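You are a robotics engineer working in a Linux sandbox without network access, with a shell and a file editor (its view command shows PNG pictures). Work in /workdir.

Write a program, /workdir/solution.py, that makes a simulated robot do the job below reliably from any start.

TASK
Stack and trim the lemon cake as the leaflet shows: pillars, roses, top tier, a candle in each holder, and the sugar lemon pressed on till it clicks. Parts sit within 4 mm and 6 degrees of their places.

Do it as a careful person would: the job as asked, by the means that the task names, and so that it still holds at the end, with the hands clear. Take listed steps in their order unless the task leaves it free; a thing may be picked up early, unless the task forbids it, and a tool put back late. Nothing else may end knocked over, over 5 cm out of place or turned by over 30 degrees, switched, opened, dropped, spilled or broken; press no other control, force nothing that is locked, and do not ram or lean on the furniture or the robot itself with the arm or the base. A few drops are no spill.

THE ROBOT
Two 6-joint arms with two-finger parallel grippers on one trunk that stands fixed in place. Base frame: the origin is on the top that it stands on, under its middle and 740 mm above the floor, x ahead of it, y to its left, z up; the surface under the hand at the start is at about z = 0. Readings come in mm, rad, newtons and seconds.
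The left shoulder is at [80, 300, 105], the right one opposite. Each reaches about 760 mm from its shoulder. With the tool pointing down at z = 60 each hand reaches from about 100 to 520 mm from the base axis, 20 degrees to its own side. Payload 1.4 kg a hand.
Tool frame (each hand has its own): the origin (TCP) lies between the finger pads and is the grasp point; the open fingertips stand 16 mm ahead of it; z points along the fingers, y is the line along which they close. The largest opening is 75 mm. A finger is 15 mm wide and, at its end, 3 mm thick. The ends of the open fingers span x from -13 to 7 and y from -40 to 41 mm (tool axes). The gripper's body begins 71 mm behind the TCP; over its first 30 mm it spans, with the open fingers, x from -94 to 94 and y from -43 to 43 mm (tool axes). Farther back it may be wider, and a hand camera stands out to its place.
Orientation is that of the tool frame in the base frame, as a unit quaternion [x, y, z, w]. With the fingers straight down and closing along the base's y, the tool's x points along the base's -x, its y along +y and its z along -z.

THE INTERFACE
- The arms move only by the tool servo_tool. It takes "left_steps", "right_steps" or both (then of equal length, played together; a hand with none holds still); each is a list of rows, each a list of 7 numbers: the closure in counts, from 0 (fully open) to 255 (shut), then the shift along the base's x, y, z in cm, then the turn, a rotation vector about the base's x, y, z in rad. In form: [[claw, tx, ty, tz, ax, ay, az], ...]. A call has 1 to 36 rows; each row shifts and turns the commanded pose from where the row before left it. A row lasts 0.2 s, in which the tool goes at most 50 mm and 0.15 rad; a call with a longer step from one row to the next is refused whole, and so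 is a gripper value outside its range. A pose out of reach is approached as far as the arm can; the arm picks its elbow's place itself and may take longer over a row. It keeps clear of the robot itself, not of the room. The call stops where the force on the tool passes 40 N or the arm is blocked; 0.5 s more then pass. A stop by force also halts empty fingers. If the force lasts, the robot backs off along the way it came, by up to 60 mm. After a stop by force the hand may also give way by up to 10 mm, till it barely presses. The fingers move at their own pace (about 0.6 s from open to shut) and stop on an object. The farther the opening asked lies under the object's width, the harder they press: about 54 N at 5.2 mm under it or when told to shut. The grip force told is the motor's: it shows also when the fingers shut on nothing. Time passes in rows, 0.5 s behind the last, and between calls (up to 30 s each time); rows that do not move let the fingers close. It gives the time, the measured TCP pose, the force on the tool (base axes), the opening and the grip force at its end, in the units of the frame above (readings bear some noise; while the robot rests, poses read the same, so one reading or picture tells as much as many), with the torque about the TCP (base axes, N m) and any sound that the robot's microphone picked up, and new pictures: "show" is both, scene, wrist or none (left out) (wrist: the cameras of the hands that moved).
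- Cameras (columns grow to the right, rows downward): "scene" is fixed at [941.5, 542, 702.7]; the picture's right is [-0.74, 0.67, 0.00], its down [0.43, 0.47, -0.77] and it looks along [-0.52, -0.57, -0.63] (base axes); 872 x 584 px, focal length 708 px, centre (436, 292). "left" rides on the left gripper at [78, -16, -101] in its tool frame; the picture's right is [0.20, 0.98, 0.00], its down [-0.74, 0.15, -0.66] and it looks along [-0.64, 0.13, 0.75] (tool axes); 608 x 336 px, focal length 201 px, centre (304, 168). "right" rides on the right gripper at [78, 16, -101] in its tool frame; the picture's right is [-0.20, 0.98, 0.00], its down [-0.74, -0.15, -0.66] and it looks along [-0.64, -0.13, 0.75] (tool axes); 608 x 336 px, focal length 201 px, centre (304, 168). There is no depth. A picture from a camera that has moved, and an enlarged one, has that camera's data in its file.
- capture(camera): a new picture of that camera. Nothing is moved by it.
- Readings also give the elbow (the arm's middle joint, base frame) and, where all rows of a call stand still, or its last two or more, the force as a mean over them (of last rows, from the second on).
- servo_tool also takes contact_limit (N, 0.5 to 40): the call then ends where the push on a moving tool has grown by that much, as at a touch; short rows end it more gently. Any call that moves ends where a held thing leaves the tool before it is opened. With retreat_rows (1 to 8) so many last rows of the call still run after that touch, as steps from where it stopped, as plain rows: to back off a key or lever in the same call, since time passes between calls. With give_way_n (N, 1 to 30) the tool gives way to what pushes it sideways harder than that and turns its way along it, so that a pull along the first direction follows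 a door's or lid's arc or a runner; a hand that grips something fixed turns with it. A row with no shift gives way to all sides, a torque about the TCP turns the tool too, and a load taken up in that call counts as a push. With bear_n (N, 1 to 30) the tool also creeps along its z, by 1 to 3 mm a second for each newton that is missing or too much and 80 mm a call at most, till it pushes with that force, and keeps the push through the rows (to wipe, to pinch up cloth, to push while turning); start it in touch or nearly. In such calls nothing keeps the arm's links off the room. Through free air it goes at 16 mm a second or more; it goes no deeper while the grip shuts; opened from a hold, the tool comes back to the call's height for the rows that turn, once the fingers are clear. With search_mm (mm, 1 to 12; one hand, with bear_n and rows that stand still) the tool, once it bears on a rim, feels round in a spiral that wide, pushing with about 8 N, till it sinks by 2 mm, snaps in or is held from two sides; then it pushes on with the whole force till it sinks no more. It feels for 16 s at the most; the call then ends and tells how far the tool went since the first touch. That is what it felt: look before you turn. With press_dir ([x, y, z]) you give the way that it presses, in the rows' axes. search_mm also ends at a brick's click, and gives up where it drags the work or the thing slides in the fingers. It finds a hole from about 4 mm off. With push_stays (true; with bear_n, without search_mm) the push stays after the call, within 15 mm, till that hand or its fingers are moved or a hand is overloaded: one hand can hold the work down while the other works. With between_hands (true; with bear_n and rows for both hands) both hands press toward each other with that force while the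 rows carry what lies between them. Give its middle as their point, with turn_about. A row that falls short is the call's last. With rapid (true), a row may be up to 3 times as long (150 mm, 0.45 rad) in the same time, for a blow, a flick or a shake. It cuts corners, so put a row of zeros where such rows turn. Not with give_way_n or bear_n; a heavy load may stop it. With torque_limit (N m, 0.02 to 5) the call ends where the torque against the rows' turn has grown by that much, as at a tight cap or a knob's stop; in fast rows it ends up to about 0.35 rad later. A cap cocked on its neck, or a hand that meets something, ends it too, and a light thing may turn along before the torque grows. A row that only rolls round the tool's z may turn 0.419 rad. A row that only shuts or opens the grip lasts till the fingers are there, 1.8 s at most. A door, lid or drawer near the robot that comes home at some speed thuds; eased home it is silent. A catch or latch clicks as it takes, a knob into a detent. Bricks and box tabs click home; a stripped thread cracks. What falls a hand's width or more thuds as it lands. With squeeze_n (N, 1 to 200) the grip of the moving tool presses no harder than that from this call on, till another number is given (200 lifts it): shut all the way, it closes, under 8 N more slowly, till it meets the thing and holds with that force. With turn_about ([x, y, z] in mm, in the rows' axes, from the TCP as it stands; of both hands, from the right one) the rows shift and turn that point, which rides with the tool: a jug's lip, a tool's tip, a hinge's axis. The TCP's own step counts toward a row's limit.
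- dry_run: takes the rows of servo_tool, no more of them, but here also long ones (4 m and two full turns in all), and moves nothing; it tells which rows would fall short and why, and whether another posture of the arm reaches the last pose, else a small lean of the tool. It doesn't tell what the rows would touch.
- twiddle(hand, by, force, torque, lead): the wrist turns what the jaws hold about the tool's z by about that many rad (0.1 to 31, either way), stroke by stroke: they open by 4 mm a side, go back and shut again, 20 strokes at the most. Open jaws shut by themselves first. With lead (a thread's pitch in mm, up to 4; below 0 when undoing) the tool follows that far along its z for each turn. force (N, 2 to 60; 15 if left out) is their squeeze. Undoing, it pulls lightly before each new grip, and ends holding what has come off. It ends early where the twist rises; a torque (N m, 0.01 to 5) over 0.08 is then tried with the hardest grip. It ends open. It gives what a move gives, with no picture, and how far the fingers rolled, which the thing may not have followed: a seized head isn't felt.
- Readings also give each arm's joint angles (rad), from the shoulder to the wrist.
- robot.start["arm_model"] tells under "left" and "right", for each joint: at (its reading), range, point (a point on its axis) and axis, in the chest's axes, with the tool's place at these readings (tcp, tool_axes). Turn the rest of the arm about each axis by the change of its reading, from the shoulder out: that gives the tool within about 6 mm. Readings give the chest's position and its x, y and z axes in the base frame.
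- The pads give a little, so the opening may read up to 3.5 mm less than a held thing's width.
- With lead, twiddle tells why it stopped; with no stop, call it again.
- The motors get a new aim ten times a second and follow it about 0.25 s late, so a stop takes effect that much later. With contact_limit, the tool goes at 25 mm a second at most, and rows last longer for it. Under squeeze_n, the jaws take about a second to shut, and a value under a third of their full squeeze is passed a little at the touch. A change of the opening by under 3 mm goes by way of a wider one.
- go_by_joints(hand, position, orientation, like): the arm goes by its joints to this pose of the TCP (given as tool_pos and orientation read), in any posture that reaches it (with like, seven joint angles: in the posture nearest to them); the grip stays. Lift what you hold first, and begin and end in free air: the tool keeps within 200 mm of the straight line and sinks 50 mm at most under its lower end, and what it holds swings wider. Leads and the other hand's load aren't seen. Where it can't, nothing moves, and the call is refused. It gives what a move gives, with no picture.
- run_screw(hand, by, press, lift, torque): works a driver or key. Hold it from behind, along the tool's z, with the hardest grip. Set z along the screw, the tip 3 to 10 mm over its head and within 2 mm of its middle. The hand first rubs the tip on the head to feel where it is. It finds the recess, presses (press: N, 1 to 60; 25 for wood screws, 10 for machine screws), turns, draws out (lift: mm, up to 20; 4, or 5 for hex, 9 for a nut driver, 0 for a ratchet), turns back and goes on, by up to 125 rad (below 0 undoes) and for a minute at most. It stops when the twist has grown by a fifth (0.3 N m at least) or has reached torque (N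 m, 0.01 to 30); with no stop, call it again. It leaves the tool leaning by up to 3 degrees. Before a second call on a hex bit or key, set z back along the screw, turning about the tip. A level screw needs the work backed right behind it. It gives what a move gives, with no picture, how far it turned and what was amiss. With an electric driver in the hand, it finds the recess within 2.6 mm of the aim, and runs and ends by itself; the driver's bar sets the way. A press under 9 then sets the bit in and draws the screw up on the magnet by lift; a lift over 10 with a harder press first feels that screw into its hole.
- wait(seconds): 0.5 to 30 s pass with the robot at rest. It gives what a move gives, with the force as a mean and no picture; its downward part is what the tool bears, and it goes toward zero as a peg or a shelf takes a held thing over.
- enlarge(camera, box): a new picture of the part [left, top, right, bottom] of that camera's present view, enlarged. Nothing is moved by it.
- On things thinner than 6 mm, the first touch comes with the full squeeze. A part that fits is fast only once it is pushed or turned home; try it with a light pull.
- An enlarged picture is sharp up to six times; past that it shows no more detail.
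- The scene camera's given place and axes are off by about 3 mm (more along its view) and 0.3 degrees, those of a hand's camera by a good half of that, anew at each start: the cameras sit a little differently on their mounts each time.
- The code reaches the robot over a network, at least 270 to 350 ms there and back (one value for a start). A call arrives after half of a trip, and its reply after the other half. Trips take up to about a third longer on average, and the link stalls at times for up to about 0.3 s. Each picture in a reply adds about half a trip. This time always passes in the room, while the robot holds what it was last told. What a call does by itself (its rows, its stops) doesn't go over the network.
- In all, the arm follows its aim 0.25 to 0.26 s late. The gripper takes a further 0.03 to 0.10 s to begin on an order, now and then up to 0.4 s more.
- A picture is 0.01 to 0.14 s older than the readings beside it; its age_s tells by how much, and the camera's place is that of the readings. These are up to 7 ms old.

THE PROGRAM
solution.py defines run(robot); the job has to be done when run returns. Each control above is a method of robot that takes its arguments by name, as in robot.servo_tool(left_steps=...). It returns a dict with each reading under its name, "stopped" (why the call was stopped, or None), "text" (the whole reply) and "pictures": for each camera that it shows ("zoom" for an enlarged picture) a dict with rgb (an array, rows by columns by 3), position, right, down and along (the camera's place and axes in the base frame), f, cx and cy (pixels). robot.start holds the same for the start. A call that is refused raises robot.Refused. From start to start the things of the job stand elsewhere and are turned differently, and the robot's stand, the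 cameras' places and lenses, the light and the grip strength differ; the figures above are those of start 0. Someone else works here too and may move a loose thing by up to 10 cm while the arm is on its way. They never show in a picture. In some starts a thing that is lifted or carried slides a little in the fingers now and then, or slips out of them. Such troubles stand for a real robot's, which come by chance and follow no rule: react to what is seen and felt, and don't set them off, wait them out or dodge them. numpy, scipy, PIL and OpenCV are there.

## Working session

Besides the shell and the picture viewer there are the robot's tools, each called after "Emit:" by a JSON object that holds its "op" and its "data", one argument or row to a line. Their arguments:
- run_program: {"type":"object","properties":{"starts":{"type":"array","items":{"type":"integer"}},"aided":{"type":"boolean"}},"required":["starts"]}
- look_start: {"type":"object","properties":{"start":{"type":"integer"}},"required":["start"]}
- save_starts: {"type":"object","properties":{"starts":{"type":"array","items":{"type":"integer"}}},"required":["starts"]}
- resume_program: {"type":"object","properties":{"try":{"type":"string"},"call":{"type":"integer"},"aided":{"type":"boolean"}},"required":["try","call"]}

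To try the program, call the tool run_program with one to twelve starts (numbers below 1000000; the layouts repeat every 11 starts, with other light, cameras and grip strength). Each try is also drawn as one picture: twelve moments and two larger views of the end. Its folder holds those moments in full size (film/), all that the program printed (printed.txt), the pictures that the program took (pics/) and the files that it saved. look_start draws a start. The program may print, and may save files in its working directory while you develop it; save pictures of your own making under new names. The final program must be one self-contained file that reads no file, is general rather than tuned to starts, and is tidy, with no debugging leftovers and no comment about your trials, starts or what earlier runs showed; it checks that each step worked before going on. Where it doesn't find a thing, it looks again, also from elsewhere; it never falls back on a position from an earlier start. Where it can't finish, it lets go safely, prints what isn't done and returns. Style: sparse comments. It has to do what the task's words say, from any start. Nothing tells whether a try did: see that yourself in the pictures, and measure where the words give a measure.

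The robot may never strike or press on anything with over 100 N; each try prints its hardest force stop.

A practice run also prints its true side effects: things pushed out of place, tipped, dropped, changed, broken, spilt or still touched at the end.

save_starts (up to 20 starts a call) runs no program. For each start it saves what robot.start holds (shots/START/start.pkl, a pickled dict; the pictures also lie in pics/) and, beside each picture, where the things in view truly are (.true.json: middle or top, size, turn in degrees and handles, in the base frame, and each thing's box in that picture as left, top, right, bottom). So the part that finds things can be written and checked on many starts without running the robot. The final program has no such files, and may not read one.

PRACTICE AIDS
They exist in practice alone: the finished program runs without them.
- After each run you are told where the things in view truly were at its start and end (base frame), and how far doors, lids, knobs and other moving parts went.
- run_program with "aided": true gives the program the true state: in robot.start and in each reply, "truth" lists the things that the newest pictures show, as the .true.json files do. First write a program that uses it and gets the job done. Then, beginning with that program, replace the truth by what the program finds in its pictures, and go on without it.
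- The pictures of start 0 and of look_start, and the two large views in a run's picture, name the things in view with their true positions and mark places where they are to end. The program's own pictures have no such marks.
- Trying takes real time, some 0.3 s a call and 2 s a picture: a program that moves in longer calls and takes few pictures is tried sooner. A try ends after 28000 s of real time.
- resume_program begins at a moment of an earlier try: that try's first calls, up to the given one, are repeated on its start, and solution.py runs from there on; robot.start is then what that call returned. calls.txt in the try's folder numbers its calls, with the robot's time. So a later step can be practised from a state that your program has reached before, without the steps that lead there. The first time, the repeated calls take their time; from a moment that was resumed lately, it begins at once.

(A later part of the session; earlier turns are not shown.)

```bash
cd /workdir && wc -l src/*.py dev/*.py && ls runs | tail -20
```

```text
   214 src/a_geom.py
   356 src/b_world.py
    81 src/c_survey.py
   207 src/d_plan.py
   353 src/e_job.py
  1211 dev/core.py
    21 dev/dbg.py
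    19 dev/e2.py
    30 dev/e3.py
    43 dev/e4.py
    23 dev/e5.py
    50 dev/geo1.py
    22 dev/kin0.py
    27 dev/leaf.py
   112 dev/lib.py
    41 dev/log.py
    14 dev/montage.py
    18 dev/off.py
   100 dev/plan0.py
    30 dev/plan1.py
    22 dev/plan2.py
     7 dev/t.py
    11 dev/tile.py
    14 dev/tplan.py
  3026 total
002_start1
003_start1
004_start1
005_start1
006_start2
007_start4
008_start0
008_start3
008_start5
009_start2
009_start3
009_start5
```

```bash
cd /workdir && cat src/a_geom.py
```

```text
"""Stacks and trims the lemon cake: pillars, roses, top tier, holders with candles, sugar lemon.

Outlines in the pictures keep one estimate of where the things and the hands truly are. Every part is
carried along a planned, collision-free way, lined up over its place by sight and checked afterwards.
Lengths are in mm, angles in rad.
"""
import itertools

import cv2
import numpy as np
from scipy.spatial import ConvexHull
from scipy.spatial.transform import Rotation

HANDS = ('left', 'right')
UP = np.array([0., 0., 1.])


class Trouble(Exception):
    """A step that did not work."""


# ---------------------------------------------------------------- geometry

def norm(v):
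    return np.linalg.norm(v, axis=-1)


def turn(axis, angle):
    c, s = np.cos(angle), np.sin(angle)
    i, j = (axis + 1) % 3, (axis + 2) % 3
    R = np.zeros(np.shape(angle) + (3, 3))
    R[..., axis, axis], R[..., i, i], R[..., j, j], R[..., j, i], R[..., i, j] = 1, c, c, s, -s
    return R


def frame(p, R=np.eye(3)):
    T = np.zeros(np.broadcast_shapes(np.shape(p)[:-1], R.shape[:-2]) + (4, 4))
    T[..., :3, :3], T[..., :3, 3], T[..., 3, 3] = R, p, 1
    return T


def inverse(T):
    R = np.swapaxes(T[..., :3, :3], -1, -2)
    return frame(-(R @ T[..., :3, 3:])[..., 0], R)


def nudge(x):
    """The frame of a shift and a rotation vector."""
    return frame(x[..., :3], Rotation.from_rotvec(x[..., 3:]).as_matrix())


def planar(x):
    """The frame of a place and a turn on the table."""
    return frame(np.asarray(x, float) * [1, 1, 0], turn(2, np.asarray(x)[..., 2]))


def apply(T, points):
    return points @ np.swapaxes(T[..., :3, :3], -1, -2) + T[..., None, :3, 3]


def rotvec(R):
    return Rotation.from_matrix(R).as_rotvec()


def raised(T, height):
    return frame(np.multiply.outer(height, UP)) @ T


def ring(radius, count, z, first=0.):
    a = first + 2 * np.pi * np.arange(count) / count
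    return np.c_[radius * np.cos(a), radius * np.sin(a), np.full(count, float(z))]


def grid(xs, ys, zs):
    return np.array(list(itertools.product(xs, ys, zs)), float)


def aimed(heading, pitch):
    """Tool axes that close level, with the fingers `pitch` off straight down toward `heading`."""
    return turn(2, heading) @ turn(1, np.pi - pitch)


# ---------------------------------------------------------------- the arms

UPPER_ARM, FOREARM, ELBOW_BEND = 264., 252.24, 0.2402
SHOULDER, TCP = np.array([20., 0., 105.]), np.array([44., 0., 166.3])
JOINT_LOW = np.array([-2.5, -0.15, 0.5, -1.536, -1.536, -2.059])
JOINT_HIGH = np.array([2.5, 2.059, 3.054, 1.536, 1.536, 2.059])


def links(q):
    """Elbow, wrist and wrist centre in the arm's own plane, and the tool's axes there."""
    def along(length, angle):
        return length * np.stack([np.sin(angle), 0 * angle, np.cos(angle)], -1)
    lean = q[..., 1] + q[..., 2] + q[..., 3]
    elbow = SHOULDER + along(UPPER_ARM, q[..., 1])
    wrist = elbow + along(FOREARM, q[..., 1] + q[..., 2] - ELBOW_BEND)
    return elbow, wrist, wrist + along(74, lean), turn(1, lean) @ turn(0, -q[..., 4]) @ turn(2, q[..., 5])


def forward(base, q):
    _, _, centre, R = links(q)
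    return frame(base, turn(2, q[..., 0])) @ frame(centre + R @ TCP, R)


def backward(base, T):
    """Joint angles for a tool frame; a pose out of reach gives a straight arm."""
    centre = T[..., :3, 3] - T[..., :3, :3] @ TCP - base
    swing = np.arctan2(centre[..., 1], centre[..., 0])
    R = turn(2, -swing) @ T[..., :3, :3]
    lean = np.pi - np.arctan2(R[..., 0, 2], -R[..., 2, 2])
    side = np.arcsin(np.clip(R[..., 1, 2], -1, 1))
    out = norm(centre[..., :2]) - 74 * np.sin(lean) - SHOULDER[0]
    up = centre[..., 2] - 74 * np.cos(lean) - SHOULDER[2]
    bend = np.arccos(np.clip((out ** 2 + up ** 2 - UPPER_ARM ** 2 - FOREARM ** 2) / (2 * UPPER_ARM * FOREARM), -1, 1))
    lift = np.arctan2(out, up) - np.arctan2(FOREARM * np.sin(bend), UPPER_ARM + FOREARM * np.cos(bend))
    rest = turn(0, side) @ turn(1, -lean) @ R
    elbow = bend + ELBOW_BEND
    return np.stack([swing, lift, elbow, lean - lift - elbow, side, np.arctan2(rest[..., 1, 0], rest[..., 0, 0])], -1)


def weight_arms(q):
    """How hard its own weight turns the shoulder, elbow and two wrist joints."""
    elbow, wrist, centre, R = links(q)
    e, w, hand = elbow[..., 0], wrist[..., 0], centre[..., 0] + 25 * R[..., 0, 2]
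    side = -60 * np.sin(q[..., 4]) * np.cos(q[..., 1] + q[..., 2] + q[..., 3])
    return np.stack([1.2 * hand + 1.15 * e + w / 2 - 57, 1.2 * hand - 1.7 * e + w / 2, 1.2 * (hand - w), side], -1) / 1000


def camera_mount(hand):
    s = 1 if hand == 'left' else -1
    axes = np.array([[.203 * s, .9792, 0], [-.7387, .1528 * s, -.6565], [-.6428, .1336 * s, .7543]]).T
    return frame([77.3, -16.2 * s, -100.1], Rotation.from_matrix(axes).as_matrix())


# ---------------------------------------------------------------- the things

class Piece:
    """A convex bit of a thing. `slop` tells how far its real outline may lie off this one."""

    def __init__(self, colour, slop, points, solid=None):
        self.colour, self.slop, self.points = colour, slop, points
        self.size = np.ptp(points[:, 0]) / 2
        self.faces = None if solid is None else np.unique(ConvexHull(solid).equations.round(5), axis=0)


def lathe(colour, slop, *profile):
    """A piece turned about z from (radius, height) pairs."""
    radii, heights = np.array(profile, float).T
    count = 96 if radii.max() > 30 else 32
    piece = Piece(colour, slop, np.vstack([ring(r, count, z) for r, z in profile]),
                  np.vstack([ring(r, count // 3, z) for r, z in profile]))
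    piece.drum = (radii.max(), heights.min(), heights.max())
    return piece


def holes(radius, places):
    return [Piece('dark', .1, p + ring(radius, 24, .05)) for p in places]


def board(low, high):
    rim = grid(np.linspace(low[0], high[0], 21), np.linspace(low[1], high[1], 21), (low[2], high[2]))
    return Piece('wood', .4, rim, grid(*zip(low, high)))


PILLAR_HOLES, ROSE_HOLES = ring(40, 4, 66, np.pi / 4), ring(70, 6, 66)
PILLAR_STOCK = grid((-27.5, 27.5), (-30, 30), [37])
ROSE_STOCK = grid((-70, 0, 70), (-25, 25), [25])
HOLDER_STOCK = grid((-82.5, -27.5, 27.5, 82.5), [78], [25])
CANDLE_STOCK = grid((-82.5, -27.5, 27.5, 82.5), [128], [6])
TIER_TOP, TIER_PEG, PILLAR_HEIGHT, CUP_FLOOR, POST_TOP = 45., 8., 55., 3., 26.
HOLDER_HOLES = ring(34, 4, TIER_TOP)
TIER_STOCK, LEMON_STOCK = np.array([-132.5, -40, 37 + TIER_PEG]), np.array([-4., -99., 37.])
BOARDS = {'tray': np.array([[-119.5, -52, 0], [119.5, 155, 25]]), 'block': np.array([[-200., -145, 0], [58, 63, 37]])}

SHAPES = {
    'cake': [lathe('yellow', .6, (89, 5), (89, 60), (87.3, 64.2), (83, 66)), lathe(None, 1, (105, 0), (105, 3)),
             *holes(5.3, PILLAR_HOLES), *holes(2.95, ROSE_HOLES)],
    'tray': [board(*BOARDS['tray']), *holes(2.95, ROSE_STOCK), *holes(2.95, HOLDER_STOCK),
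             *holes(4.5, CANDLE_STOCK + 19 * UP)],
    'block': [board(*BOARDS['block']), *holes(5.3, PILLAR_STOCK)],
    'pillar': [lathe('white', .15, (1.2, -30), (4.9, -21), (4.9, 2)),
               lathe('white', .15, (10.5, 0), (10.5, 4), (8.5, 7)),
               lathe('white', .3, (8.4, 5), (7.6, 47)),
               lathe('white', .15, (7.6, 45), (10.5, 50), (10.5, PILLAR_HEIGHT))],
    'rose': [lathe('white', .15, (.8, -18), (2.5, -13.5), (2.5, 1)),
             lathe('green', 1.2, (5, 0), (9.5, 2), (9.5, 3)),
             lathe('pink', .6, (8, 3), (11, 7), (11.8, 11)),
             lathe('pink', .6, (8.3, 9), (8.3, 14.5)),
             lathe('pink', .5, (4.2, 13), (4.2, 18))],
    'holder': [lathe('teal', .15, (.8, -18), (2.5, -13.5), (2.5, 1)),
               lathe('teal', .15, (6, 0), (7.8, 2), (7.8, 13))],
    'candle': [lathe('blue', .15, (2, 0), (3.4, 1.2), (4, 3), (4, 59), (1.5, 64)), lathe(None, 1, (.6, 63), (.6, 70))],
    'tier': [lathe('white', .3, (58, 0), (58, 3)),
             lathe('yellow', .6, (50, 3), (50, 41), (48.8, 43.8), (46, TIER_TOP)),
             lathe('white', .15, (7, 43), (7, TIER_TOP + POST_TOP)),
             lathe('white', .2, (4.2, 69), (4.2, 80), (2.5, 82)), *holes(2.95, HOLDER_HOLES)],
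    'lemon': [lathe('yellow', .4, (7, 0), (12, 5), (14.5, 11), (15, 16), (14, 22), (11, 28), (6, 34), (2, 39))],
}


def finger_pieces(width):
    rows = [(16, -6, 7, 3), (-8, -27, 7, 7.2), (-10, -29, 7, 7.5), (-40, -56, 7, 17.5)]
    corners = [np.vstack([grid((x0, x1), (s * width / 2, s * (width / 2 + thick)), [z]) for z, x0, x1, thick in pair])
               for s in (-1, 1) for pair in (rows[::2], rows[1::2])]
    return [Piece('dark', .4, points, points) for points in corners]


class Slot:
    """A place on a carrier (cake, tier, tray or block) into which one kind of part sinks by `depth`."""

    def __init__(self, kind, carrier, place, depth):
        self.kind, self.carrier, self.local, self.depth = kind, carrier, frame(place), depth
        self.filled = carrier in BOARDS
```

```bash
cd /workdir && cat src/b_world.py src/c_survey.py
```

```text
# ---------------------------------------------------------------- pictures

HUES = {'yellow': (50, 10), 'wood': (31, 9), 'pink': (345, 17), 'teal': (173, 18), 'blue': (220, 15), 'green': (95, 30)}


def likeness(colour, rgb):
    """How much pixels look like a colour, from 0 to 1."""
    hsv = cv2.cvtColor(np.float32(rgb).reshape(1, -1, 3) / 255, cv2.COLOR_RGB2HSV)[0].T.reshape((3,) + rgb.shape[:-1])
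    if colour == 'white':
        return np.clip((.42 - hsv[1]) / .2, 0.1, 1) * np.clip((hsv[2] - .15) / .2, 0, 1)
    middle, width = HUES[colour]
    off = (hsv[0] - middle + 180) % 360 - 180
    return np.exp(-(off / width) ** 4) * np.clip((hsv[1] - .15) / .12, 0, 1) * np.clip((hsv[2] - .04) / .08, 0, 1)


def project(picture, seen):
    """Pixels of points given in the camera's axes."""
    return picture['f'] * seen[..., :2] / np.maximum(seen[..., 2:], 1) + [picture['cx'] - .5, picture['cy'] - .5]


def sample(image, pixels):
    pixels = np.float32(pixels)
    return cv2.remap(image, pixels[..., 0], pixels[..., 1], cv2.INTER_LINEAR, borderMode=cv2.BORDER_REPLICATE)


def in_picture(picture, pixels, margin):
    return np.all((pixels > margin) & (pixels < np.array(picture['rgb'].shape[1::-1]) - margin - 1), axis=-1)


def outline(picture, piece, T):
    """Evenly spread points of a piece's outline, in the camera's axes, and their outward directions."""
    seen = apply(T, piece.points)
    seen = seen[seen[:, 2] > 8]
    if len(seen) < 3:
        return None
    pixels = project(picture, seen)
    hull = cv2.convexHull(np.float32(pixels), returnPoints=False)[:, 0]
    after = np.roll(hull, -1)
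    step = pixels[after] - pixels[hull]
    length = norm(step)
    ends = np.cumsum(length)
    spacing = np.clip(ends[-1] / 40, 3, 12)
    marks = np.arange(spacing / 2, min(ends[-1], 6e4), spacing)
    k = np.searchsorted(ends, marks)
    a, b = seen[hull[k]], seen[after[k]]
    t = (1 - (ends[k] - marks) / length[k])[:, None]
    t = t / b[:, 2:] / (t / b[:, 2:] + (1 - t) / a[:, 2:])
    return a + t * (b - a), step[k, ::-1] * [1, -1] / length[k, None], pixels.min(0), pixels.max(0)


def hidden_by(piece, T, seen):
    """Which of the points lie behind or inside a piece."""
    normals = piece.faces[:, :3] @ T[:3, :3].T
    offset = piece.faces[:, 3] - normals @ T[:3, 3]
    rate = seen @ normals.T
    cross = -offset / np.where(abs(rate) < 1e-9, 1e-9, rate)
    enter, leave = np.where(rate < 0, cross, 0).max(1), np.where(rate >= 0, cross, 9).min(1)
    return (enter < leave) & (enter < 1 - .2 / norm(seen))


def edge_profiles(picture, pixels, normals, colours, reach):
    """Per outline point, how well an edge of its colour fits at each step along its normal, and where exactly."""
    image = cv2.GaussianBlur(np.float32(picture['rgb']), (0, 0), .8)
    steps = np.arange(-reach - 3, reach + 4.)
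    line = pixels[:, None] + steps[:, None] * normals[:, None]
    rgb = sum(sample(image, line + k * normals[:, None, ::-1] * [1, -1]) for k in (-1, 0, 1)) / 3
    slope = norm(rgb[:, 4:-2] - rgb[:, 2:-4]) / 2
    before, after = np.roll(slope, 1, 1), np.roll(slope, -1, 1)
    peak = (slope >= before) & (slope > after) & in_picture(picture, line[:, 3:-3], 2)
    where = steps[3:-3] + np.clip((after - before) / (4 * slope - 2 * before - 2 * after + 1e-6), -.5, .5)
    fit = peak * slope ** 2 / (slope ** 2 + 20)
    for colour in set(colours):
        rows = colours == colour
        if colour == 'dark':
            light = rgb[rows].sum(-1) + 15
            fit[rows] *= np.clip(4 * (1 - light[:, :-6] / light[:, 6:]), 0, 1)
        else:
            like = likeness(colour, rgb[rows])
            fit[rows] *= like[:, :-6] * (1 - .7 * like[:, 6:])
    return fit, where


def best_shift(fit, A, rng):
    """The draw `a` of unit Gaussians whose outline shifts `A @ a` meet the most edges."""
    left, size, right = np.linalg.svd(A, full_matrices=False)
    keep = size > .3 * np.sqrt(len(A)) * min(1, size[0] / np.sqrt(len(A)) / 3)
    B, reach = (left * size)[:, keep], fit.shape[1] // 2
    mean, spread = np.zeros(keep.sum()), 1.3 * np.eye(keep.sum())
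    blur = max(1.2, norm(B).mean() / 4)
    gaps = np.subtract.outer(np.arange(fit.shape[1]), np.arange(fit.shape[1]))
    rows = np.arange(len(B)) * fit.shape[1]
    for stage in range(9):
        soft = np.minimum(fit @ np.exp(-.5 * (gaps / blur) ** 2), 1).ravel()
        draws = mean + rng.normal(size=(2500 if stage == 0 else 500, len(mean))) @ spread
        draws[0] = mean
        at = np.clip(np.rint(draws @ B.T).astype(int) + reach, 0, 2 * reach)
        score = soft[at + rows].mean(1) * 80 - .5 * (draws ** 2).sum(1)
        elite = draws[np.argsort(-score)[:40]]
        mean = elite[0]
        spread = (elite - elite.mean(0)) / np.sqrt(len(elite))
        spread = 1.2 * np.linalg.cholesky(spread.T @ spread + 1e-6 * np.eye(len(mean))).T
        blur = max(1.2, blur * .75)
    return mean @ right[keep]


# ---------------------------------------------------------------- the estimate

def six(shift, angle):
    return [shift] * 3 + [angle] * 3


ARM_DOUBT = [.035] * 6 + [.02] * 4 + [.0012]
WOBBLE = np.array(six(.7, .004))
BACKLASH = .0023
GIVE = 1.


class World:
    """Where everything is: one Gaussian estimate, improved by the outlines in each picture."""

    def __init__(self, start):
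        self.base = {h: np.array(start['arm_model'][h]['point'][0], float) * [1, 1, 0] for h in HANDS}
        doubts = {'scene': six(3, .005), **{name: [1, 1, .01] for name in ('cake', 'tray', 'block', 'tier', 'lemon')}}
        for h in HANDS:
            doubts.update({('arm', h): ARM_DOUBT, ('mount', h): six(1.5, .003), ('wobble', h): WOBBLE,
                           ('held', h): six(1, .01)})
        ends = np.cumsum([len(d) for d in doubts.values()])
        self.at = {key: slice(end - len(d), end) for (key, d), end in zip(doubts.items(), ends)}
        self.x, self.P = np.zeros(ends[-1]), np.diag(np.concatenate(list(doubts.values())) ** 2)
        self.rng = np.random.default_rng(0)
        self.q, self.width, self.slack = {}, {}, {h: 0. for h in HANDS}
        self.held = {}
        self.leaflet = None
        self.stock = {'pillar': [Slot('pillar', 'block', p, 30) for p in PILLAR_STOCK],
                      'rose': [Slot('rose', 'tray', p, 18) for p in ROSE_STOCK],
                      'tier': [Slot('tier', 'block', TIER_STOCK, 12)],
                      'holder': [Slot('holder', 'tray', p, 18) for p in HOLDER_STOCK],
                      'candle': [Slot('candle', 'tray', p, 19) for p in CANDLE_STOCK],
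                      'lemon': [Slot('lemon', 'block', LEMON_STOCK, 12)]}
        self.goal = {'pillar': [Slot('pillar', 'cake', p, 30) for p in PILLAR_HOLES],
                     'rose': [Slot('rose', 'cake', p, 18) for p in ROSE_HOLES],
                     'tier': [Slot('tier', 'cake', (66 + PILLAR_HEIGHT) * UP, TIER_PEG)],
                     'holder': [Slot('holder', 'tier', p, 18) for p in HOLDER_HOLES],
                     'candle': [Slot('candle', 'tier', p + CUP_FLOOR * UP, 13 - CUP_FLOOR) for p in HOLDER_HOLES],
                     'lemon': [Slot('lemon', 'tier', (TIER_TOP + POST_TOP) * UP, 11)]}
        self.read(start)

    def slots(self, kind=None):
        return [s for k in self.stock if kind in (None, k) for s in self.stock[k] + self.goal[k]]

    def reset(self, key, value, doubt):
        k = self.at[key]
        self.x[k], self.P[k], self.P[:, k] = value, 0, 0
        self.P[k, k] = np.diag(np.square(doubt))

    def loosen(self, key, doubt):
        self.P[self.at[key], self.at[key]] += np.diag(np.square(doubt))

    def read(self, reply):
        for h in HANDS:
            axes = Rotation.from_quat(reply[h + '_orientation']).as_matrix()
            q = backward(self.base[h], frame(reply[h + '_tool_pos'], axes))
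            step = q - self.q.get(h, q)
            self.q[h], self.width[h] = q, reply[h + '_grip_width']
            self.slack[h] = np.clip(self.slack[h] + step[0] / BACKLASH, -1, 1)
            k, kept = self.at['wobble', h], np.exp(-norm(step) / .6)
            self.x[k] *= kept
            self.P[k] *= kept
            self.P[:, k] *= kept
            self.loosen(('wobble', h), WOBBLE * np.sqrt(1 - kept ** 2))

    def bent(self, hand, q, x):
        """The true joint angles for those that the motors read."""
        e = x[..., self.at['arm', hand]]
        true = q + e[..., :6]
        true[..., 1:5] += e[..., 6:10] * weight_arms(q)
        true[..., 0] -= (BACKLASH + e[..., 10]) * self.slack[hand]
        return true

    def tool(self, hand, x=None):
        x = self.x if x is None else x
        return forward(self.base[hand], self.bent(hand, self.q[hand], x)) @ nudge(x[..., self.at['wobble', hand]])

    def joints(self, hand, T):
        """The motor readings at which the tool truly stands at T."""
        q = true = backward(self.base[hand], T @ inverse(nudge(self.x[self.at['wobble', hand]])))
        for _ in range(3):
            q = q + true - self.bent(hand, q, self.x)
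        return q

    def lens(self, hand, x=None):
        """A hand's camera in its tool frame."""
        return camera_mount(hand) @ nudge((self.x if x is None else x)[..., self.at['mount', hand]])

    def camera(self, name, picture, x=None):
        x = self.x if x is None else x
        if name in HANDS:
            return self.tool(name, x) @ self.lens(name, x)
        axes = np.array([picture['right'], picture['down'], picture['along']]).T
        return frame(picture['position'], axes) @ nudge(x[..., self.at['scene']])

    def in_hand(self, hand, x=None):
        """The held part in the tool frame."""
        x = self.x if x is None else x
        return self.lens(hand, x) @ self.held[hand][1] @ nudge(x[..., self.at['held', hand]])

    def take(self, hand, kind, grip, doubt):
        self.held[hand] = kind, inverse(self.lens(hand)) @ grip
        self.reset(('held', hand), 0, doubt)

    def pose(self, thing, x=None):
        """The frame of a carrier, of the part in a slot, of a hand's fingers or of what it holds."""
        x = self.x if x is None else x
        if isinstance(thing, Slot):
            T = self.pose(thing.carrier, x) @ thing.local
            return T @ planar(x[..., self.at[thing.kind]]) if thing.filled and thing.kind in self.at else T
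        if thing == 'tier':
            return self.pose(self.goal['tier'][0] if self.goal['tier'][0].filled else self.stock['tier'][0], x)
        if thing in HANDS:
            return self.tool(thing, x)
        if thing == 'room':
            return frame(np.zeros(x.shape[:-1] + (3,)))
        if thing == 'lemon':
            return self.pose(self.goal['lemon'][0] if self.goal['lemon'][0].filled else self.stock['lemon'][0], x)
        if isinstance(thing, tuple):
            return self.tool(thing[1], x) @ self.in_hand(thing[1], x)
        return planar(x[..., self.at[thing]])

    def belongs(self, thing, key):
        """Whether a thing is, or stands on, the one called `key`."""
        if isinstance(thing, Slot):
            holder = self.goal['tier'][0] if self.goal['tier'][0].filled else self.stock['tier'][0]
            return key in (thing, thing.kind, thing.carrier) or (thing.carrier == 'tier' and holder.carrier == key)
        return thing == key

    def share(self, seen, key):
        """The share of the outline of a thing, and of all on it, that a picture showed; and how much of it was in view."""
        found = np.array([seen[thing] for thing in seen if self.belongs(thing, key)] + [(0, 0)])
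        return found[:, 0] @ found[:, 1] / max(1, found[:, 1].sum()), found[:, 1].sum()

    def arm_pieces(self, hand):
        """Rough hulls of an arm, for what it hides."""
        q = self.q[hand]
        joints = apply(frame(self.base[hand], turn(2, q[0])), np.array([SHOULDER, *links(q)[:3]]))
        ball = np.vstack([ring(45, 6, 22), ring(45, 6, -22), [(0, 0, 50), (0, 0, -50)]])
        hulls = [np.vstack([a + ball, b + ball]) for a, b in zip(joints, joints[1:])]
        fingers = np.vstack([grid((-8, 8), (-45, 45), [18]), grid((-98, 12), (-60, 60), (-60, -170))])
        hulls += [apply(self.tool(hand), points) for points in (fingers, grid((0, 105), (-35, 35), (-95, -130)))]
        return [Piece(None, 1, points, points) for points in hulls]

    def things(self, camera=None):
        found = [(name, SHAPES[name]) for name in ('cake', 'tray', 'block')]
        found += [(slot, SHAPES[slot.kind]) for slot in self.slots() if slot.filled]
        if camera == 'scene':
            found.append(('room', self.arm_pieces('left') + self.arm_pieces('right')))
        if camera in HANDS:
            found.append((camera, finger_pieces(self.width[camera] + (GIVE if camera in self.held else 0))))
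            if camera in self.held:
                found.append((('held', camera), SHAPES[self.held[camera][0]]))
        return found

    def outlines(self, name, picture, x, things, clip=True):
        """The outline points that a camera should see, each with its thing and piece."""
        view = inverse(self.camera(name, picture, x))
        drawn = []
        for index, (thing, pieces) in enumerate(things):
            T = view @ self.pose(thing, x)
            for piece in pieces:
                line = outline(picture, piece, T)
                if line and (not clip or np.all(line[3] > 0) and np.all(line[2] < picture['rgb'].shape[1::-1])):
                    drawn.append((index, piece, T, line))
        if not drawn:
            return None
        owner = np.concatenate([np.full(len(d[3][0]), k) for k, d in enumerate(drawn)])
        seen, normals = (np.vstack([d[3][k] for d in drawn]) for k in (0, 1))
        pixels = project(picture, seen)
        colours = np.array([d[1].colour or '' for d in drawn])[owner]
        keep = in_picture(picture, pixels, 3 if clip else -300) & (colours != '')
        inner = seen - np.c_[normals, np.zeros(len(seen))] * seen[:, 2:] / picture['f']
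        for k, (_, piece, T, (_, _, low, high)) in enumerate(drawn):
            near = keep & (owner != k) & np.all((pixels > low - 2) & (pixels < high + 2), axis=1)
            if piece.faces is not None and near.any():
                flat = np.array([d[1].faces is None for d in drawn])[owner[near]]
                keep[near] = ~hidden_by(piece, T, np.where(flat[:, None], seen[near], (seen[near] + inner[near]) / 2))
        if keep.sum() < 12:
            return None
        owner = owner[keep]
        thing, slop, size = np.array([(d[0], d[1].slop, d[1].size) for d in drawn])[owner].T
        return dict(seen=seen[keep], pixels=pixels[keep], normals=normals[keep], colours=colours[keep], owner=owner,
                    thing=thing.astype(int), slop=slop, size=size)

    def sensitivity(self, name, picture, x, root, things, lines):
        """How far each outline point moves along its normal for each column of `root`."""
        states = np.vstack([x, x + 1e-3 * root.T])
        views = inverse(self.camera(name, picture, states))
        seen, normals = lines['seen'], lines['normals']
        pull = picture['f'] * np.c_[normals, -(normals * seen[:, :2]).sum(1) / seen[:, 2]] / seen[:, 2:]
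        A = np.zeros((len(seen), root.shape[1]))
        for index in np.unique(lines['thing']):
            rows = lines['thing'] == index
            T = views @ self.pose(things[index][0], states)
            change = (T[1:] - T[0]) @ inverse(T[0]) * 1e3
            A[rows] = np.einsum('ni,sij,nj->ns', pull[rows], change[:, :3], np.c_[seen[rows], np.ones(rows.sum())])
        return A

    def observe(self, name, picture, only=None, search=True):
        """Fits the outlines to a picture; tells for each thing the share of its outline found, and its size."""
        if name in HANDS:
            self.loosen(('wobble', name), six(.15, .001))
        things = self.things(name)
        doubt = np.sqrt(np.diag(self.P))
        values, vectors = np.linalg.eigh(self.P / np.outer(doubt, doubt))
        root = doubt[:, None] * vectors * np.sqrt(np.maximum(values, 1e-12))
        a = np.zeros(len(self.x))
        for sweep in range(0 if search else 1, 4):
            x = self.x + root @ a
            lines = self.outlines(name, picture, x, things)
            if lines is None:
                return {}
            A = self.sensitivity(name, picture, x, root, things, lines)
            slop = np.hypot(.3, lines['slop'] * picture['f'] / lines['seen'][:, 2])
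            reach = int(np.clip(4 * np.percentile(norm(A), 90), 8, 150)) if sweep == 0 else 10
            fit, where = edge_profiles(picture, lines['pixels'], lines['normals'], lines['colours'], reach)
            fit *= np.array([only is None or self.belongs(thing, only) for thing, _ in things])[lines['thing'], None]
            counts = np.bincount(lines['owner'])[lines['owner']]
            if sweep == 0:
                riding = np.array([isinstance(thing, tuple) for thing, _ in things])[lines['thing']]
                fingers = np.array([thing in HANDS for thing, _ in things])[lines['thing']]
                free = np.eye(len(a))
                for rows in (fingers, ~riding & ~fingers, riding):
                    rows = np.flatnonzero(rows & (fit.max(1) > 0))
                    if len(rows) > 10:
                        rows = self.rng.permutation(rows)[:300]
                        ahead = np.rint(A[rows] @ a).astype(int)
                        moved = fit[rows[:, None], np.clip(np.arange(fit.shape[1]) + ahead[:, None], 0, 2 * reach)]
                        a = a + free @ best_shift(moved, A[rows] @ free, self.rng)
                        known = A[rows] @ free / np.sqrt(len(rows)) * 3
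                        free = free @ np.linalg.inv(np.linalg.cholesky(np.eye(len(a)) + known.T @ known)).T
                continue
            start = a
            for width in ((4, 3, 2), (2, 1.5, 1), (1, 1))[sweep - 1]:
                gate = np.hypot(width, 1.5 * slop)
                match = fit * np.exp(-.5 * ((where - (A @ (a - start))[:, None]) / gate[:, None]) ** 2)
                best = match.argmax(1)
                rows = np.arange(len(best))
                target, found = where[rows, best] + A @ start, match[rows, best]
                weight = found / (found + .25) * np.minimum(1, 8 / counts) / slop ** 2
                information = np.eye(len(a)) + A.T @ (weight[:, None] * A)
                a = np.linalg.solve(information, A.T @ (weight * target))
        self.x = self.x + root @ a
        self.P = root @ np.linalg.solve(information, root.T)
        self.last = lines, things, target - A @ a, found, norm(a)
        return {things[k][0]: ((found[lines['thing'] == k] > .1).mean(), (lines['thing'] == k).sum())
                for k in np.unique(lines['thing'])}


# ---------------------------------------------------------------- finding things

LEAFLET_SIZE = 420., 297.
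LEAFLET_DRAWINGS = [(96, 38, 34, 34), (-103, 37, 26, 33), (-52, 114, 23, 23), (-152, 102, 25, 10), (47, 113, 19, 23),
                    (149, 206, 22, 31), (49, 205, 31, 24), (-51, 206, 28, 24), (-150, 215, 39, 31)]
LEAFLET_AXES = frame([0, 0, 0], np.array([[0, 1, 0], [-.503, 0, .864], [.864, 0, .503]]).T)


def colour_maps(picture):
    rgb = cv2.GaussianBlur(picture['rgb'], (0, 0), .7)
    maps = {colour: likeness(colour, rgb) for colour in (*HUES, 'white')}
    around = cv2.morphologyEx(rgb[..., 0], cv2.MORPH_CLOSE, np.ones((41, 41), np.uint8))
    maps['dark'] = np.clip(3 * (.85 - rgb[..., 0] / (around + 1.)), 0, 1)
    return {colour: np.float32(m) for colour, m in maps.items()}


def find_leaflet(world, picture, guess=None):
    """The leaflet's place and turn from the pattern of its yellow drawings, and how well that fits."""
    points = grid(np.arange(-204, 205, 8), np.arange(8, 290, 8), [0])
    pattern = sum(norm((points[:, :2] - (u, v)) / (a, b)) < 1 for u, v, a, b in LEAFLET_DRAWINGS).astype(float)
    pattern = (pattern - pattern.mean()) / norm(pattern - pattern.mean())
    rgb = np.float32(picture['rgb'])
    yellow = np.clip(((rgb[..., 0] + rgb[..., 1]) / 2 - rgb[..., 2]) / (rgb.max(-1) + 20) - .2, 0, .3)
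    yellow = cv2.GaussianBlur(yellow * np.float32(likeness('yellow', rgb)), (0, 0), 1.5)
    view = inverse(world.camera('scene', picture))
    best = np.array([270., 0, 0]) if guess is None else guess
    for size, count in ((12, 11), (4, 3), (1.3, 3)):
        steps = np.arange(-count, count + 1) * size
        places = best + grid(steps, steps, steps[abs(steps) <= 5 * size] / 130)
        seen = sample(yellow, project(picture, apply(view @ planar(places) @ LEAFLET_AXES, points)))
        seen -= seen.mean(1, keepdims=True)
        scores = seen @ pattern / (norm(seen) + 1e-6)
        best = places[scores.argmax()]
    return best, scores.max()


def sweep_place(world, name, picture, key, span, step, turns):
    """Tries a thing on a grid of places and turns around its estimate; keeps the one whose colours fit best."""
    things = world.things(name)
    own = np.array([world.belongs(thing, key) for thing, _ in things])
    alone = [things[k] for k in np.flatnonzero(own)]
    maps, camera = colour_maps(picture), world.camera(name, picture)
    steps = np.arange(-int(span / step), int(span / step) + 1) * step
    shifts = grid(steps, steps, [0])
    parent = world.pose(key)[:3, :3] @ turn(2, -world.x[world.at[key]][2])
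    moves = (shifts @ parent.T @ camera[:3, :3]).astype(np.float32)
    best = -1, None
    for angle in turns:
        x = world.x.copy()
        x[world.at[key]] += 0, 0, angle
        lines = world.outlines(name, picture, x, alone, clip=False)
        if lines is None:
            continue
        counts = np.bincount(lines['owner'])[lines['owner']]
        chosen = np.argsort(world.rng.exponential(size=len(counts)) * counts ** .3)
        chosen = chosen[lines['size'][chosen] > .7 * step][:200 if len(shifts) > 900 else 500]
        seen, size = lines['seen'][chosen], lines['size'][chosen, None]
        out = np.c_[lines['normals'][chosen], np.zeros(len(seen))]
        inner, outer = (project(picture, np.float32(seen + out * depth) + moves[:, None])
                        for depth in (-np.minimum(.8 * step, .7 * size), .8 * step))
        scores = np.zeros(len(shifts))
        for colour in set(lines['colours'][chosen]):
            cols = lines['colours'][chosen] == colour
            hit = sample(maps[colour], inner[:, cols]) * (1 - .8 * sample(maps[colour], outer[:, cols]))
            scores += (hit * in_picture(picture, inner[:, cols], 1)).sum(1) / len(seen)
        if scores.max() > best[0]:
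            best = scores.max(), x[world.at[key]] + shifts[scores.argmax()]
    if best[1] is not None:
        world.x[world.at[key]] = best[1]
    return best[0]


def zoom_box(picture, pixels, most):
    """The smallest box of the picture's shape around some pixels, enlarged `most` times at most."""
    size = np.array(picture['rgb'].shape[1::-1], float)
    low, high = np.clip([pixels.min(0), pixels.max(0)], 0, size)
    half = size / 2 * np.clip(((high - low) / size).max(), 1 / most, 1)
    middle = np.clip((low + high) / 2, half, size - half)
    return [int(round(v)) for v in (*(middle - half), *(middle + half))]
```

```bash
cd /workdir && cat src/d_plan.py
```

```text
# ---------------------------------------------------------------- planning

class Kind:
    """How a kind of part is handled: grasped `height` above its seat, `depth` ahead of the TCP."""

    def __init__(self, width, height, depth, tip, squeeze):
        self.width, self.height, self.depth, self.tip, self.squeeze = width, height, depth, tip, squeeze

    def grip(self, pitch):
        """The part in the tool frame."""
        axes = aimed(0 * pitch, pitch)
        return inverse(frame(self.height * UP - self.depth * axes[..., 2], axes))


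KINDS = {'pillar': Kind(21, 42, 4, -30, 30), 'rose': Kind(23.5, 12, 8, -18, 25), 'holder': Kind(16, 11.5, 9, -18, 25),
         'candle': Kind(8, 48, 6, 0, 25), 'tier': Kind(14, TIER_TOP + 17, 6, -TIER_PEG, 200),
         'lemon': Kind(30, 20, 4, 0, 40)}
PITCHES = np.radians(np.arange(-50, 81, 5))
HEADINGS = np.radians(np.arange(0, 360, 5))
PICK_GAP, DROP_GAP = 9, 6


def hand_points(hand, width, fine=True):
    """Points on the fingers, and on the gripper's body and camera, in the tool frame."""
    fingers = []
    for z in np.r_[np.arange(16, -30, -4 if fine else -15), np.arange(-30, -67, -7 if fine else -18)]:
        back, thick = np.interp(z, [-60, -40, 16], [-92, -56, -6]), np.interp(z, [-56, -10, 16], [23, 7.5, 3])
        xs = np.linspace(back, 7, int((7 - back) / ((5 if z > -30 else 12) if fine else 25)) + 2)
        ys = np.linspace(0, thick, int(thick / 6) + 2) + width / 2
        fingers += [grid(xs, np.outer([-1, 1], ys[[0, -1]]).ravel(), [z]), grid([7], np.outer([-1, 1], ys[1:-1]).ravel(), [z])]
    cube = apply(camera_mount(hand), grid((-13, 0, 13), (-13, 0, 13), (-26, -13, 1)))
    body = [grid((-94, -45, 8), np.linspace(-45, 45, 11 if fine else 5), (-68, -88)), cube if fine else cube[::2],
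            np.linspace([-15, 0, -104], cube.mean(0) + [0, 0, 6], 14 if fine else 6), ring(38, 8, -135) - [44, 0, 0]]
    return np.vstack([f.reshape(-1, 3) for f in fingers]), np.vstack(body)


def part_points(kind):
    drums = [p.drum for p in SHAPES[kind] if hasattr(p, 'drum')]
    return np.vstack([ring(r, 16 if r > 30 else 4, z) for r, low, high in drums for z in (low, high)])


class Planner:
    """Chooses grasps and ways that keep the arms clear of everything on the table."""

    def __init__(self, world):
        self.world = world

    def obstacles(self, without=None):
        """Upright drums (x, y, radius, top, broad) and boards, leaving out what the fingers are to grasp."""
        world, drums = self.world, []
        for thing, pieces in world.things():
            x, y, z = world.pose(thing)[:3, 3]
            sizes = [p.drum for p in pieces if hasattr(p, 'drum') and (thing is not without or p.drum[0] > 30)]
            drums += [(x, y, r, z + top, r > 30) for r, _, top in sizes
                      if not any(R >= r and T >= top and (R, T) != (r, top) for R, _, T in sizes)]
        boards = [(inverse(world.pose(name)), box) for name, box in BOARDS.items()]
        beyond = BOARDS['block'][0, 0] - 60
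        boards.append((boards[1][0], np.array([[beyond - 300, -300, 0], [beyond, 300, 90]])))
        return np.array(drums, np.float32), boards

    @staticmethod
    def room(points, obstacles, allowance=0.):
        """The least distance of each set of points from the things; `allowance` is added over broad tops."""
        drums, boards = obstacles
        points = np.float32(points)
        x, y, z = np.moveaxis(points, -1, 0).copy()
        least = z.min(-1)
        low, high = np.array([x.min(), y.min(), z.min()]) - 40, np.array([x.max(), y.max()]) + 40

        def gap(aside, above):
            return (np.hypot(np.maximum(aside, 0), np.maximum(above, 0)) + np.minimum(np.maximum(aside, above), 0)).min(-1)
        for cx, cy, radius, top, broad in drums:
            if top > low[2] and low[0] - radius < cx < high[0] + radius and low[1] - radius < cy < high[1] + radius:
                least = np.minimum(least, gap(np.hypot(x - cx, y - cy) - radius, z - top) + allowance * broad)
        for T, box in boards:
            if box[1, 2] > low[2]:
                u, v = (abs(T[k, 0] * x + T[k, 1] * y + T[k, 3] - box[:, k].mean()) - np.ptp(box[:, k]) / 2 for k in (0, 1))
                least = np.minimum(least, gap(np.maximum(u, v), z - box[1, 2]) + allowance)
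        return least

    def leaflet_room(self, hand, q, points):
        """The least distance of the arm, and of some points, from the leaflet."""
        elbow, wrist, centre, _ = links(q)
        t = np.linspace(0, 1, 14)[:, None]
        bones = [SHOULDER + t * (elbow - SHOULDER)[..., None, :], elbow[..., None, :] + t[::2] * (wrist - elbow)[..., None, :],
                 np.stack([wrist, centre], -2)]
        radii = np.r_[np.interp(t[:, 0], [0, .75, 1], [27, 27, 40]), np.full(7, 35), 45, 45, np.zeros(points.shape[-2])]
        arm = apply(frame(self.world.base[hand], turn(2, q[..., 0])), np.concatenate(bones, -2))
        local = apply(inverse(planar(self.world.leaflet) @ LEAFLET_AXES), np.concatenate([arm, points], -2))
        half = np.array([*LEAFLET_SIZE, 0]) / 2
        return (norm(np.maximum(abs(local - half * [0, 1, 0]) - half, 0)) - radii).min(-1)

    @staticmethod
    def joint_cost(q):
        margin = np.minimum(q - JOINT_LOW, JOINT_HIGH - q)
        return np.where(margin.min(-1) < .02, np.inf, (np.maximum(0, 1 - margin / .2) ** 2).sum(-1) * 4)

    def stations(self, hand, slot, grips, width, obstacles):
        """The cost of working at a slot, for each grip and heading."""
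        world = self.world
        tools = world.pose(slot) @ frame([0, 0, 0], turn(2, HEADINGS)) @ inverse(grips)[:, None]
        tools = raised(tools.reshape(-1, 1, 4, 4), np.array([0, .5, 1]) * (slot.depth + 6))
        q = world.joints(hand, tools)
        cost = self.joint_cost(q).max(1) + .3 * (q[:, 0, 4:] ** 2).sum(1)
        ok = np.isfinite(cost)
        if ok.any():
            fingers, body = (apply(tools[ok], p) for p in hand_points(hand, width))
            clear = np.minimum(self.room(fingers, obstacles, 7), self.room(body, obstacles) - 3).min(1)
            leaflet = self.leaflet_room(hand, world.bent(hand, q[ok], world.x), body[..., ::3, :]).min(1)
            cost[ok] += np.where(clear < 0, np.inf, np.maximum(0, 9 - clear) ** 2 / 4)
            cost[ok] += np.maximum(0, 14 - leaflet) ** 2 / 25
        return cost.reshape(len(grips), -1)

    def table(self, hand, slot, gap):
        kind = KINDS[slot.kind]
        cost = self.stations(hand, slot, kind.grip(PITCHES), kind.width + gap, self.obstacles(slot))
        degrees = np.degrees(PITCHES)[:, None]
        return cost + (np.maximum(0, degrees - 38) / 22) ** 2 + np.minimum(4, (np.maximum(0, 25 - degrees) / 12) ** 2)

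    def leg(self, source, target, picks, drops):
        """The cheapest (cost, pitch, heading at the source) for one carry, from the tables of its two ends."""
        if source.kind == 'tier':
            quarter = len(HEADINGS) // 4
            drops = np.tile(drops.reshape(len(PITCHES), 4, quarter).min(1), 4)
        else:
            drops = drops.min(1, keepdims=True)
        total = picks + drops
        i, j = np.unravel_index(total.argmin(), total.shape)
        return total[i, j], PITCHES[i], HEADINGS[j]

    def route(self, sources, target, spare):
        """The first carry (hand, source, slot, pitch, heading) of the best way to fill `target`.

        Where no direct carry is good, the part is set down in a spare slot and grasped anew from there.
        """
        tables = {}

        def best(hand, source, slot):
            for key in ((hand, source, PICK_GAP), (hand, slot, DROP_GAP)):
                if key not in tables:
                    tables[key] = self.table(*key)
            cost, pitch, heading = self.leg(source, slot, tables[hand, source, PICK_GAP], tables[hand, slot, DROP_GAP])
            return cost, hand, source, slot, pitch, heading

        def cheapest(starts, slot):
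            return min((best(hand, source, slot) for hand in HANDS for source in starts), key=lambda leg: leg[0])
        choice = cheapest(sources, target)
        for via in spare:
            if choice[0] > 7:
                first = cheapest(sources, via)
                cost = first[0] + cheapest([via], target)[0] + 5
                if cost < choice[0]:
                    choice = (cost,) + first[1:]
        return choice

    def clearance(self, hand, q, width, obstacles, fine=False):
        """Distances from the things and from the leaflet, for motor readings q, with what the hand holds."""
        world = self.world
        true = world.bent(hand, q, world.x)
        tools = forward(world.base[hand], true) @ nudge(world.x[world.at['wobble', hand]])
        fingers, body = hand_points(hand, width, fine)
        if hand in world.held:
            fingers = np.vstack([fingers, apply(world.in_hand(hand), part_points(world.held[hand][0]))])
        points = apply(tools, np.vstack([fingers, body]))
        return self.room(points, obstacles), self.leaflet_room(hand, true, points[..., ::4, :])

    def lookout(self, hand, low, width, obstacles):
        """Motor readings well clear above the tool frame `low`, with a free straight way down to it."""
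        world = self.world
        ahead = low[:3, 1] @ turn(2, np.pi / 2)
        options = grid((25, 40, 55, 70, 85), (-15, 0, 20, 45), (-.2, 0, .2, .4))
        tilts = Rotation.from_rotvec(-options[:, 2:] * low[:3, 1]).as_matrix()
        q = world.joints(hand, frame(low[:3, 3] + options[:, :1] * UP - options[:, 1:2] * ahead, tilts @ low[:3, :3]))
        start = world.joints(hand, low)
        t = np.linspace(.1, 1, 8)
        clear, leaflet = self.clearance(hand, start + t[:, None] * (q - start)[:, None], width, obstacles, True)
        cost = (np.maximum(0, 6 + 6 * t - clear) ** 2).max(1) / 2 + np.maximum(0, 28 - clear[:, -1]) ** 2 / 60
        cost += (np.maximum(0, 14 - leaflet) ** 2).max(1) / 25 + self.joint_cost(q) + abs(options) @ [.01, .015, 2]
        return q[cost.argmin()] if np.isfinite(cost.min()) else start

    def way(self, hand, goal, width):
        """Motor readings to pass through on the way to `goal`."""
        world, obstacles = self.world, self.obstacles()
        start = world.q[hand]
        t = np.linspace(0, 1, 28)
        blend = np.array([np.interp(t, [0, .3, .7, 1], row) for row in np.eye(4)]).T
        ends = self.clearance(hand, np.array([start, goal]), width, obstacles)
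        wanted = [np.minimum(want, np.minimum(end[0] + 80 * t, end[1] + 80 * (1 - t)) - 1) for end, want in zip(ends, (25, 20))]
        mean = start + np.outer([.3, .7], goal - start)
        spread, count = np.tile([.15, .25, .25, .3, .2, .2], (2, 1)), 1
        for _ in range(7):
            vias = np.clip(mean + spread * world.rng.normal(size=(count, 2, 6)), JOINT_LOW + .05, JOINT_HIGH - .05)
            vias[0] = mean
            corners = np.concatenate([np.tile(start, (count, 1, 1)), vias, np.tile(goal, (count, 1, 1))], 1)
            found = self.clearance(hand, blend @ corners, width, obstacles)
            lack = np.maximum(0, np.maximum(wanted[0] - found[0], wanted[1] - found[1]))
            order = np.argsort(lack.max(1) + lack.mean(1) + 6 * norm(np.diff(corners, axis=1) * [1, 1, 1, .6, .4, .3]).sum(1))
            if count == 1 and lack.max() < 3:
                break
            mean = vias[order[0]]
            if count > 1:
                spread = .3 * spread + .7 * np.sqrt(((vias[order[:8]] - mean) ** 2).mean(0))
            count = 60
        self.lack = lack[order[0]].max()
        return [*mean, goal]
```

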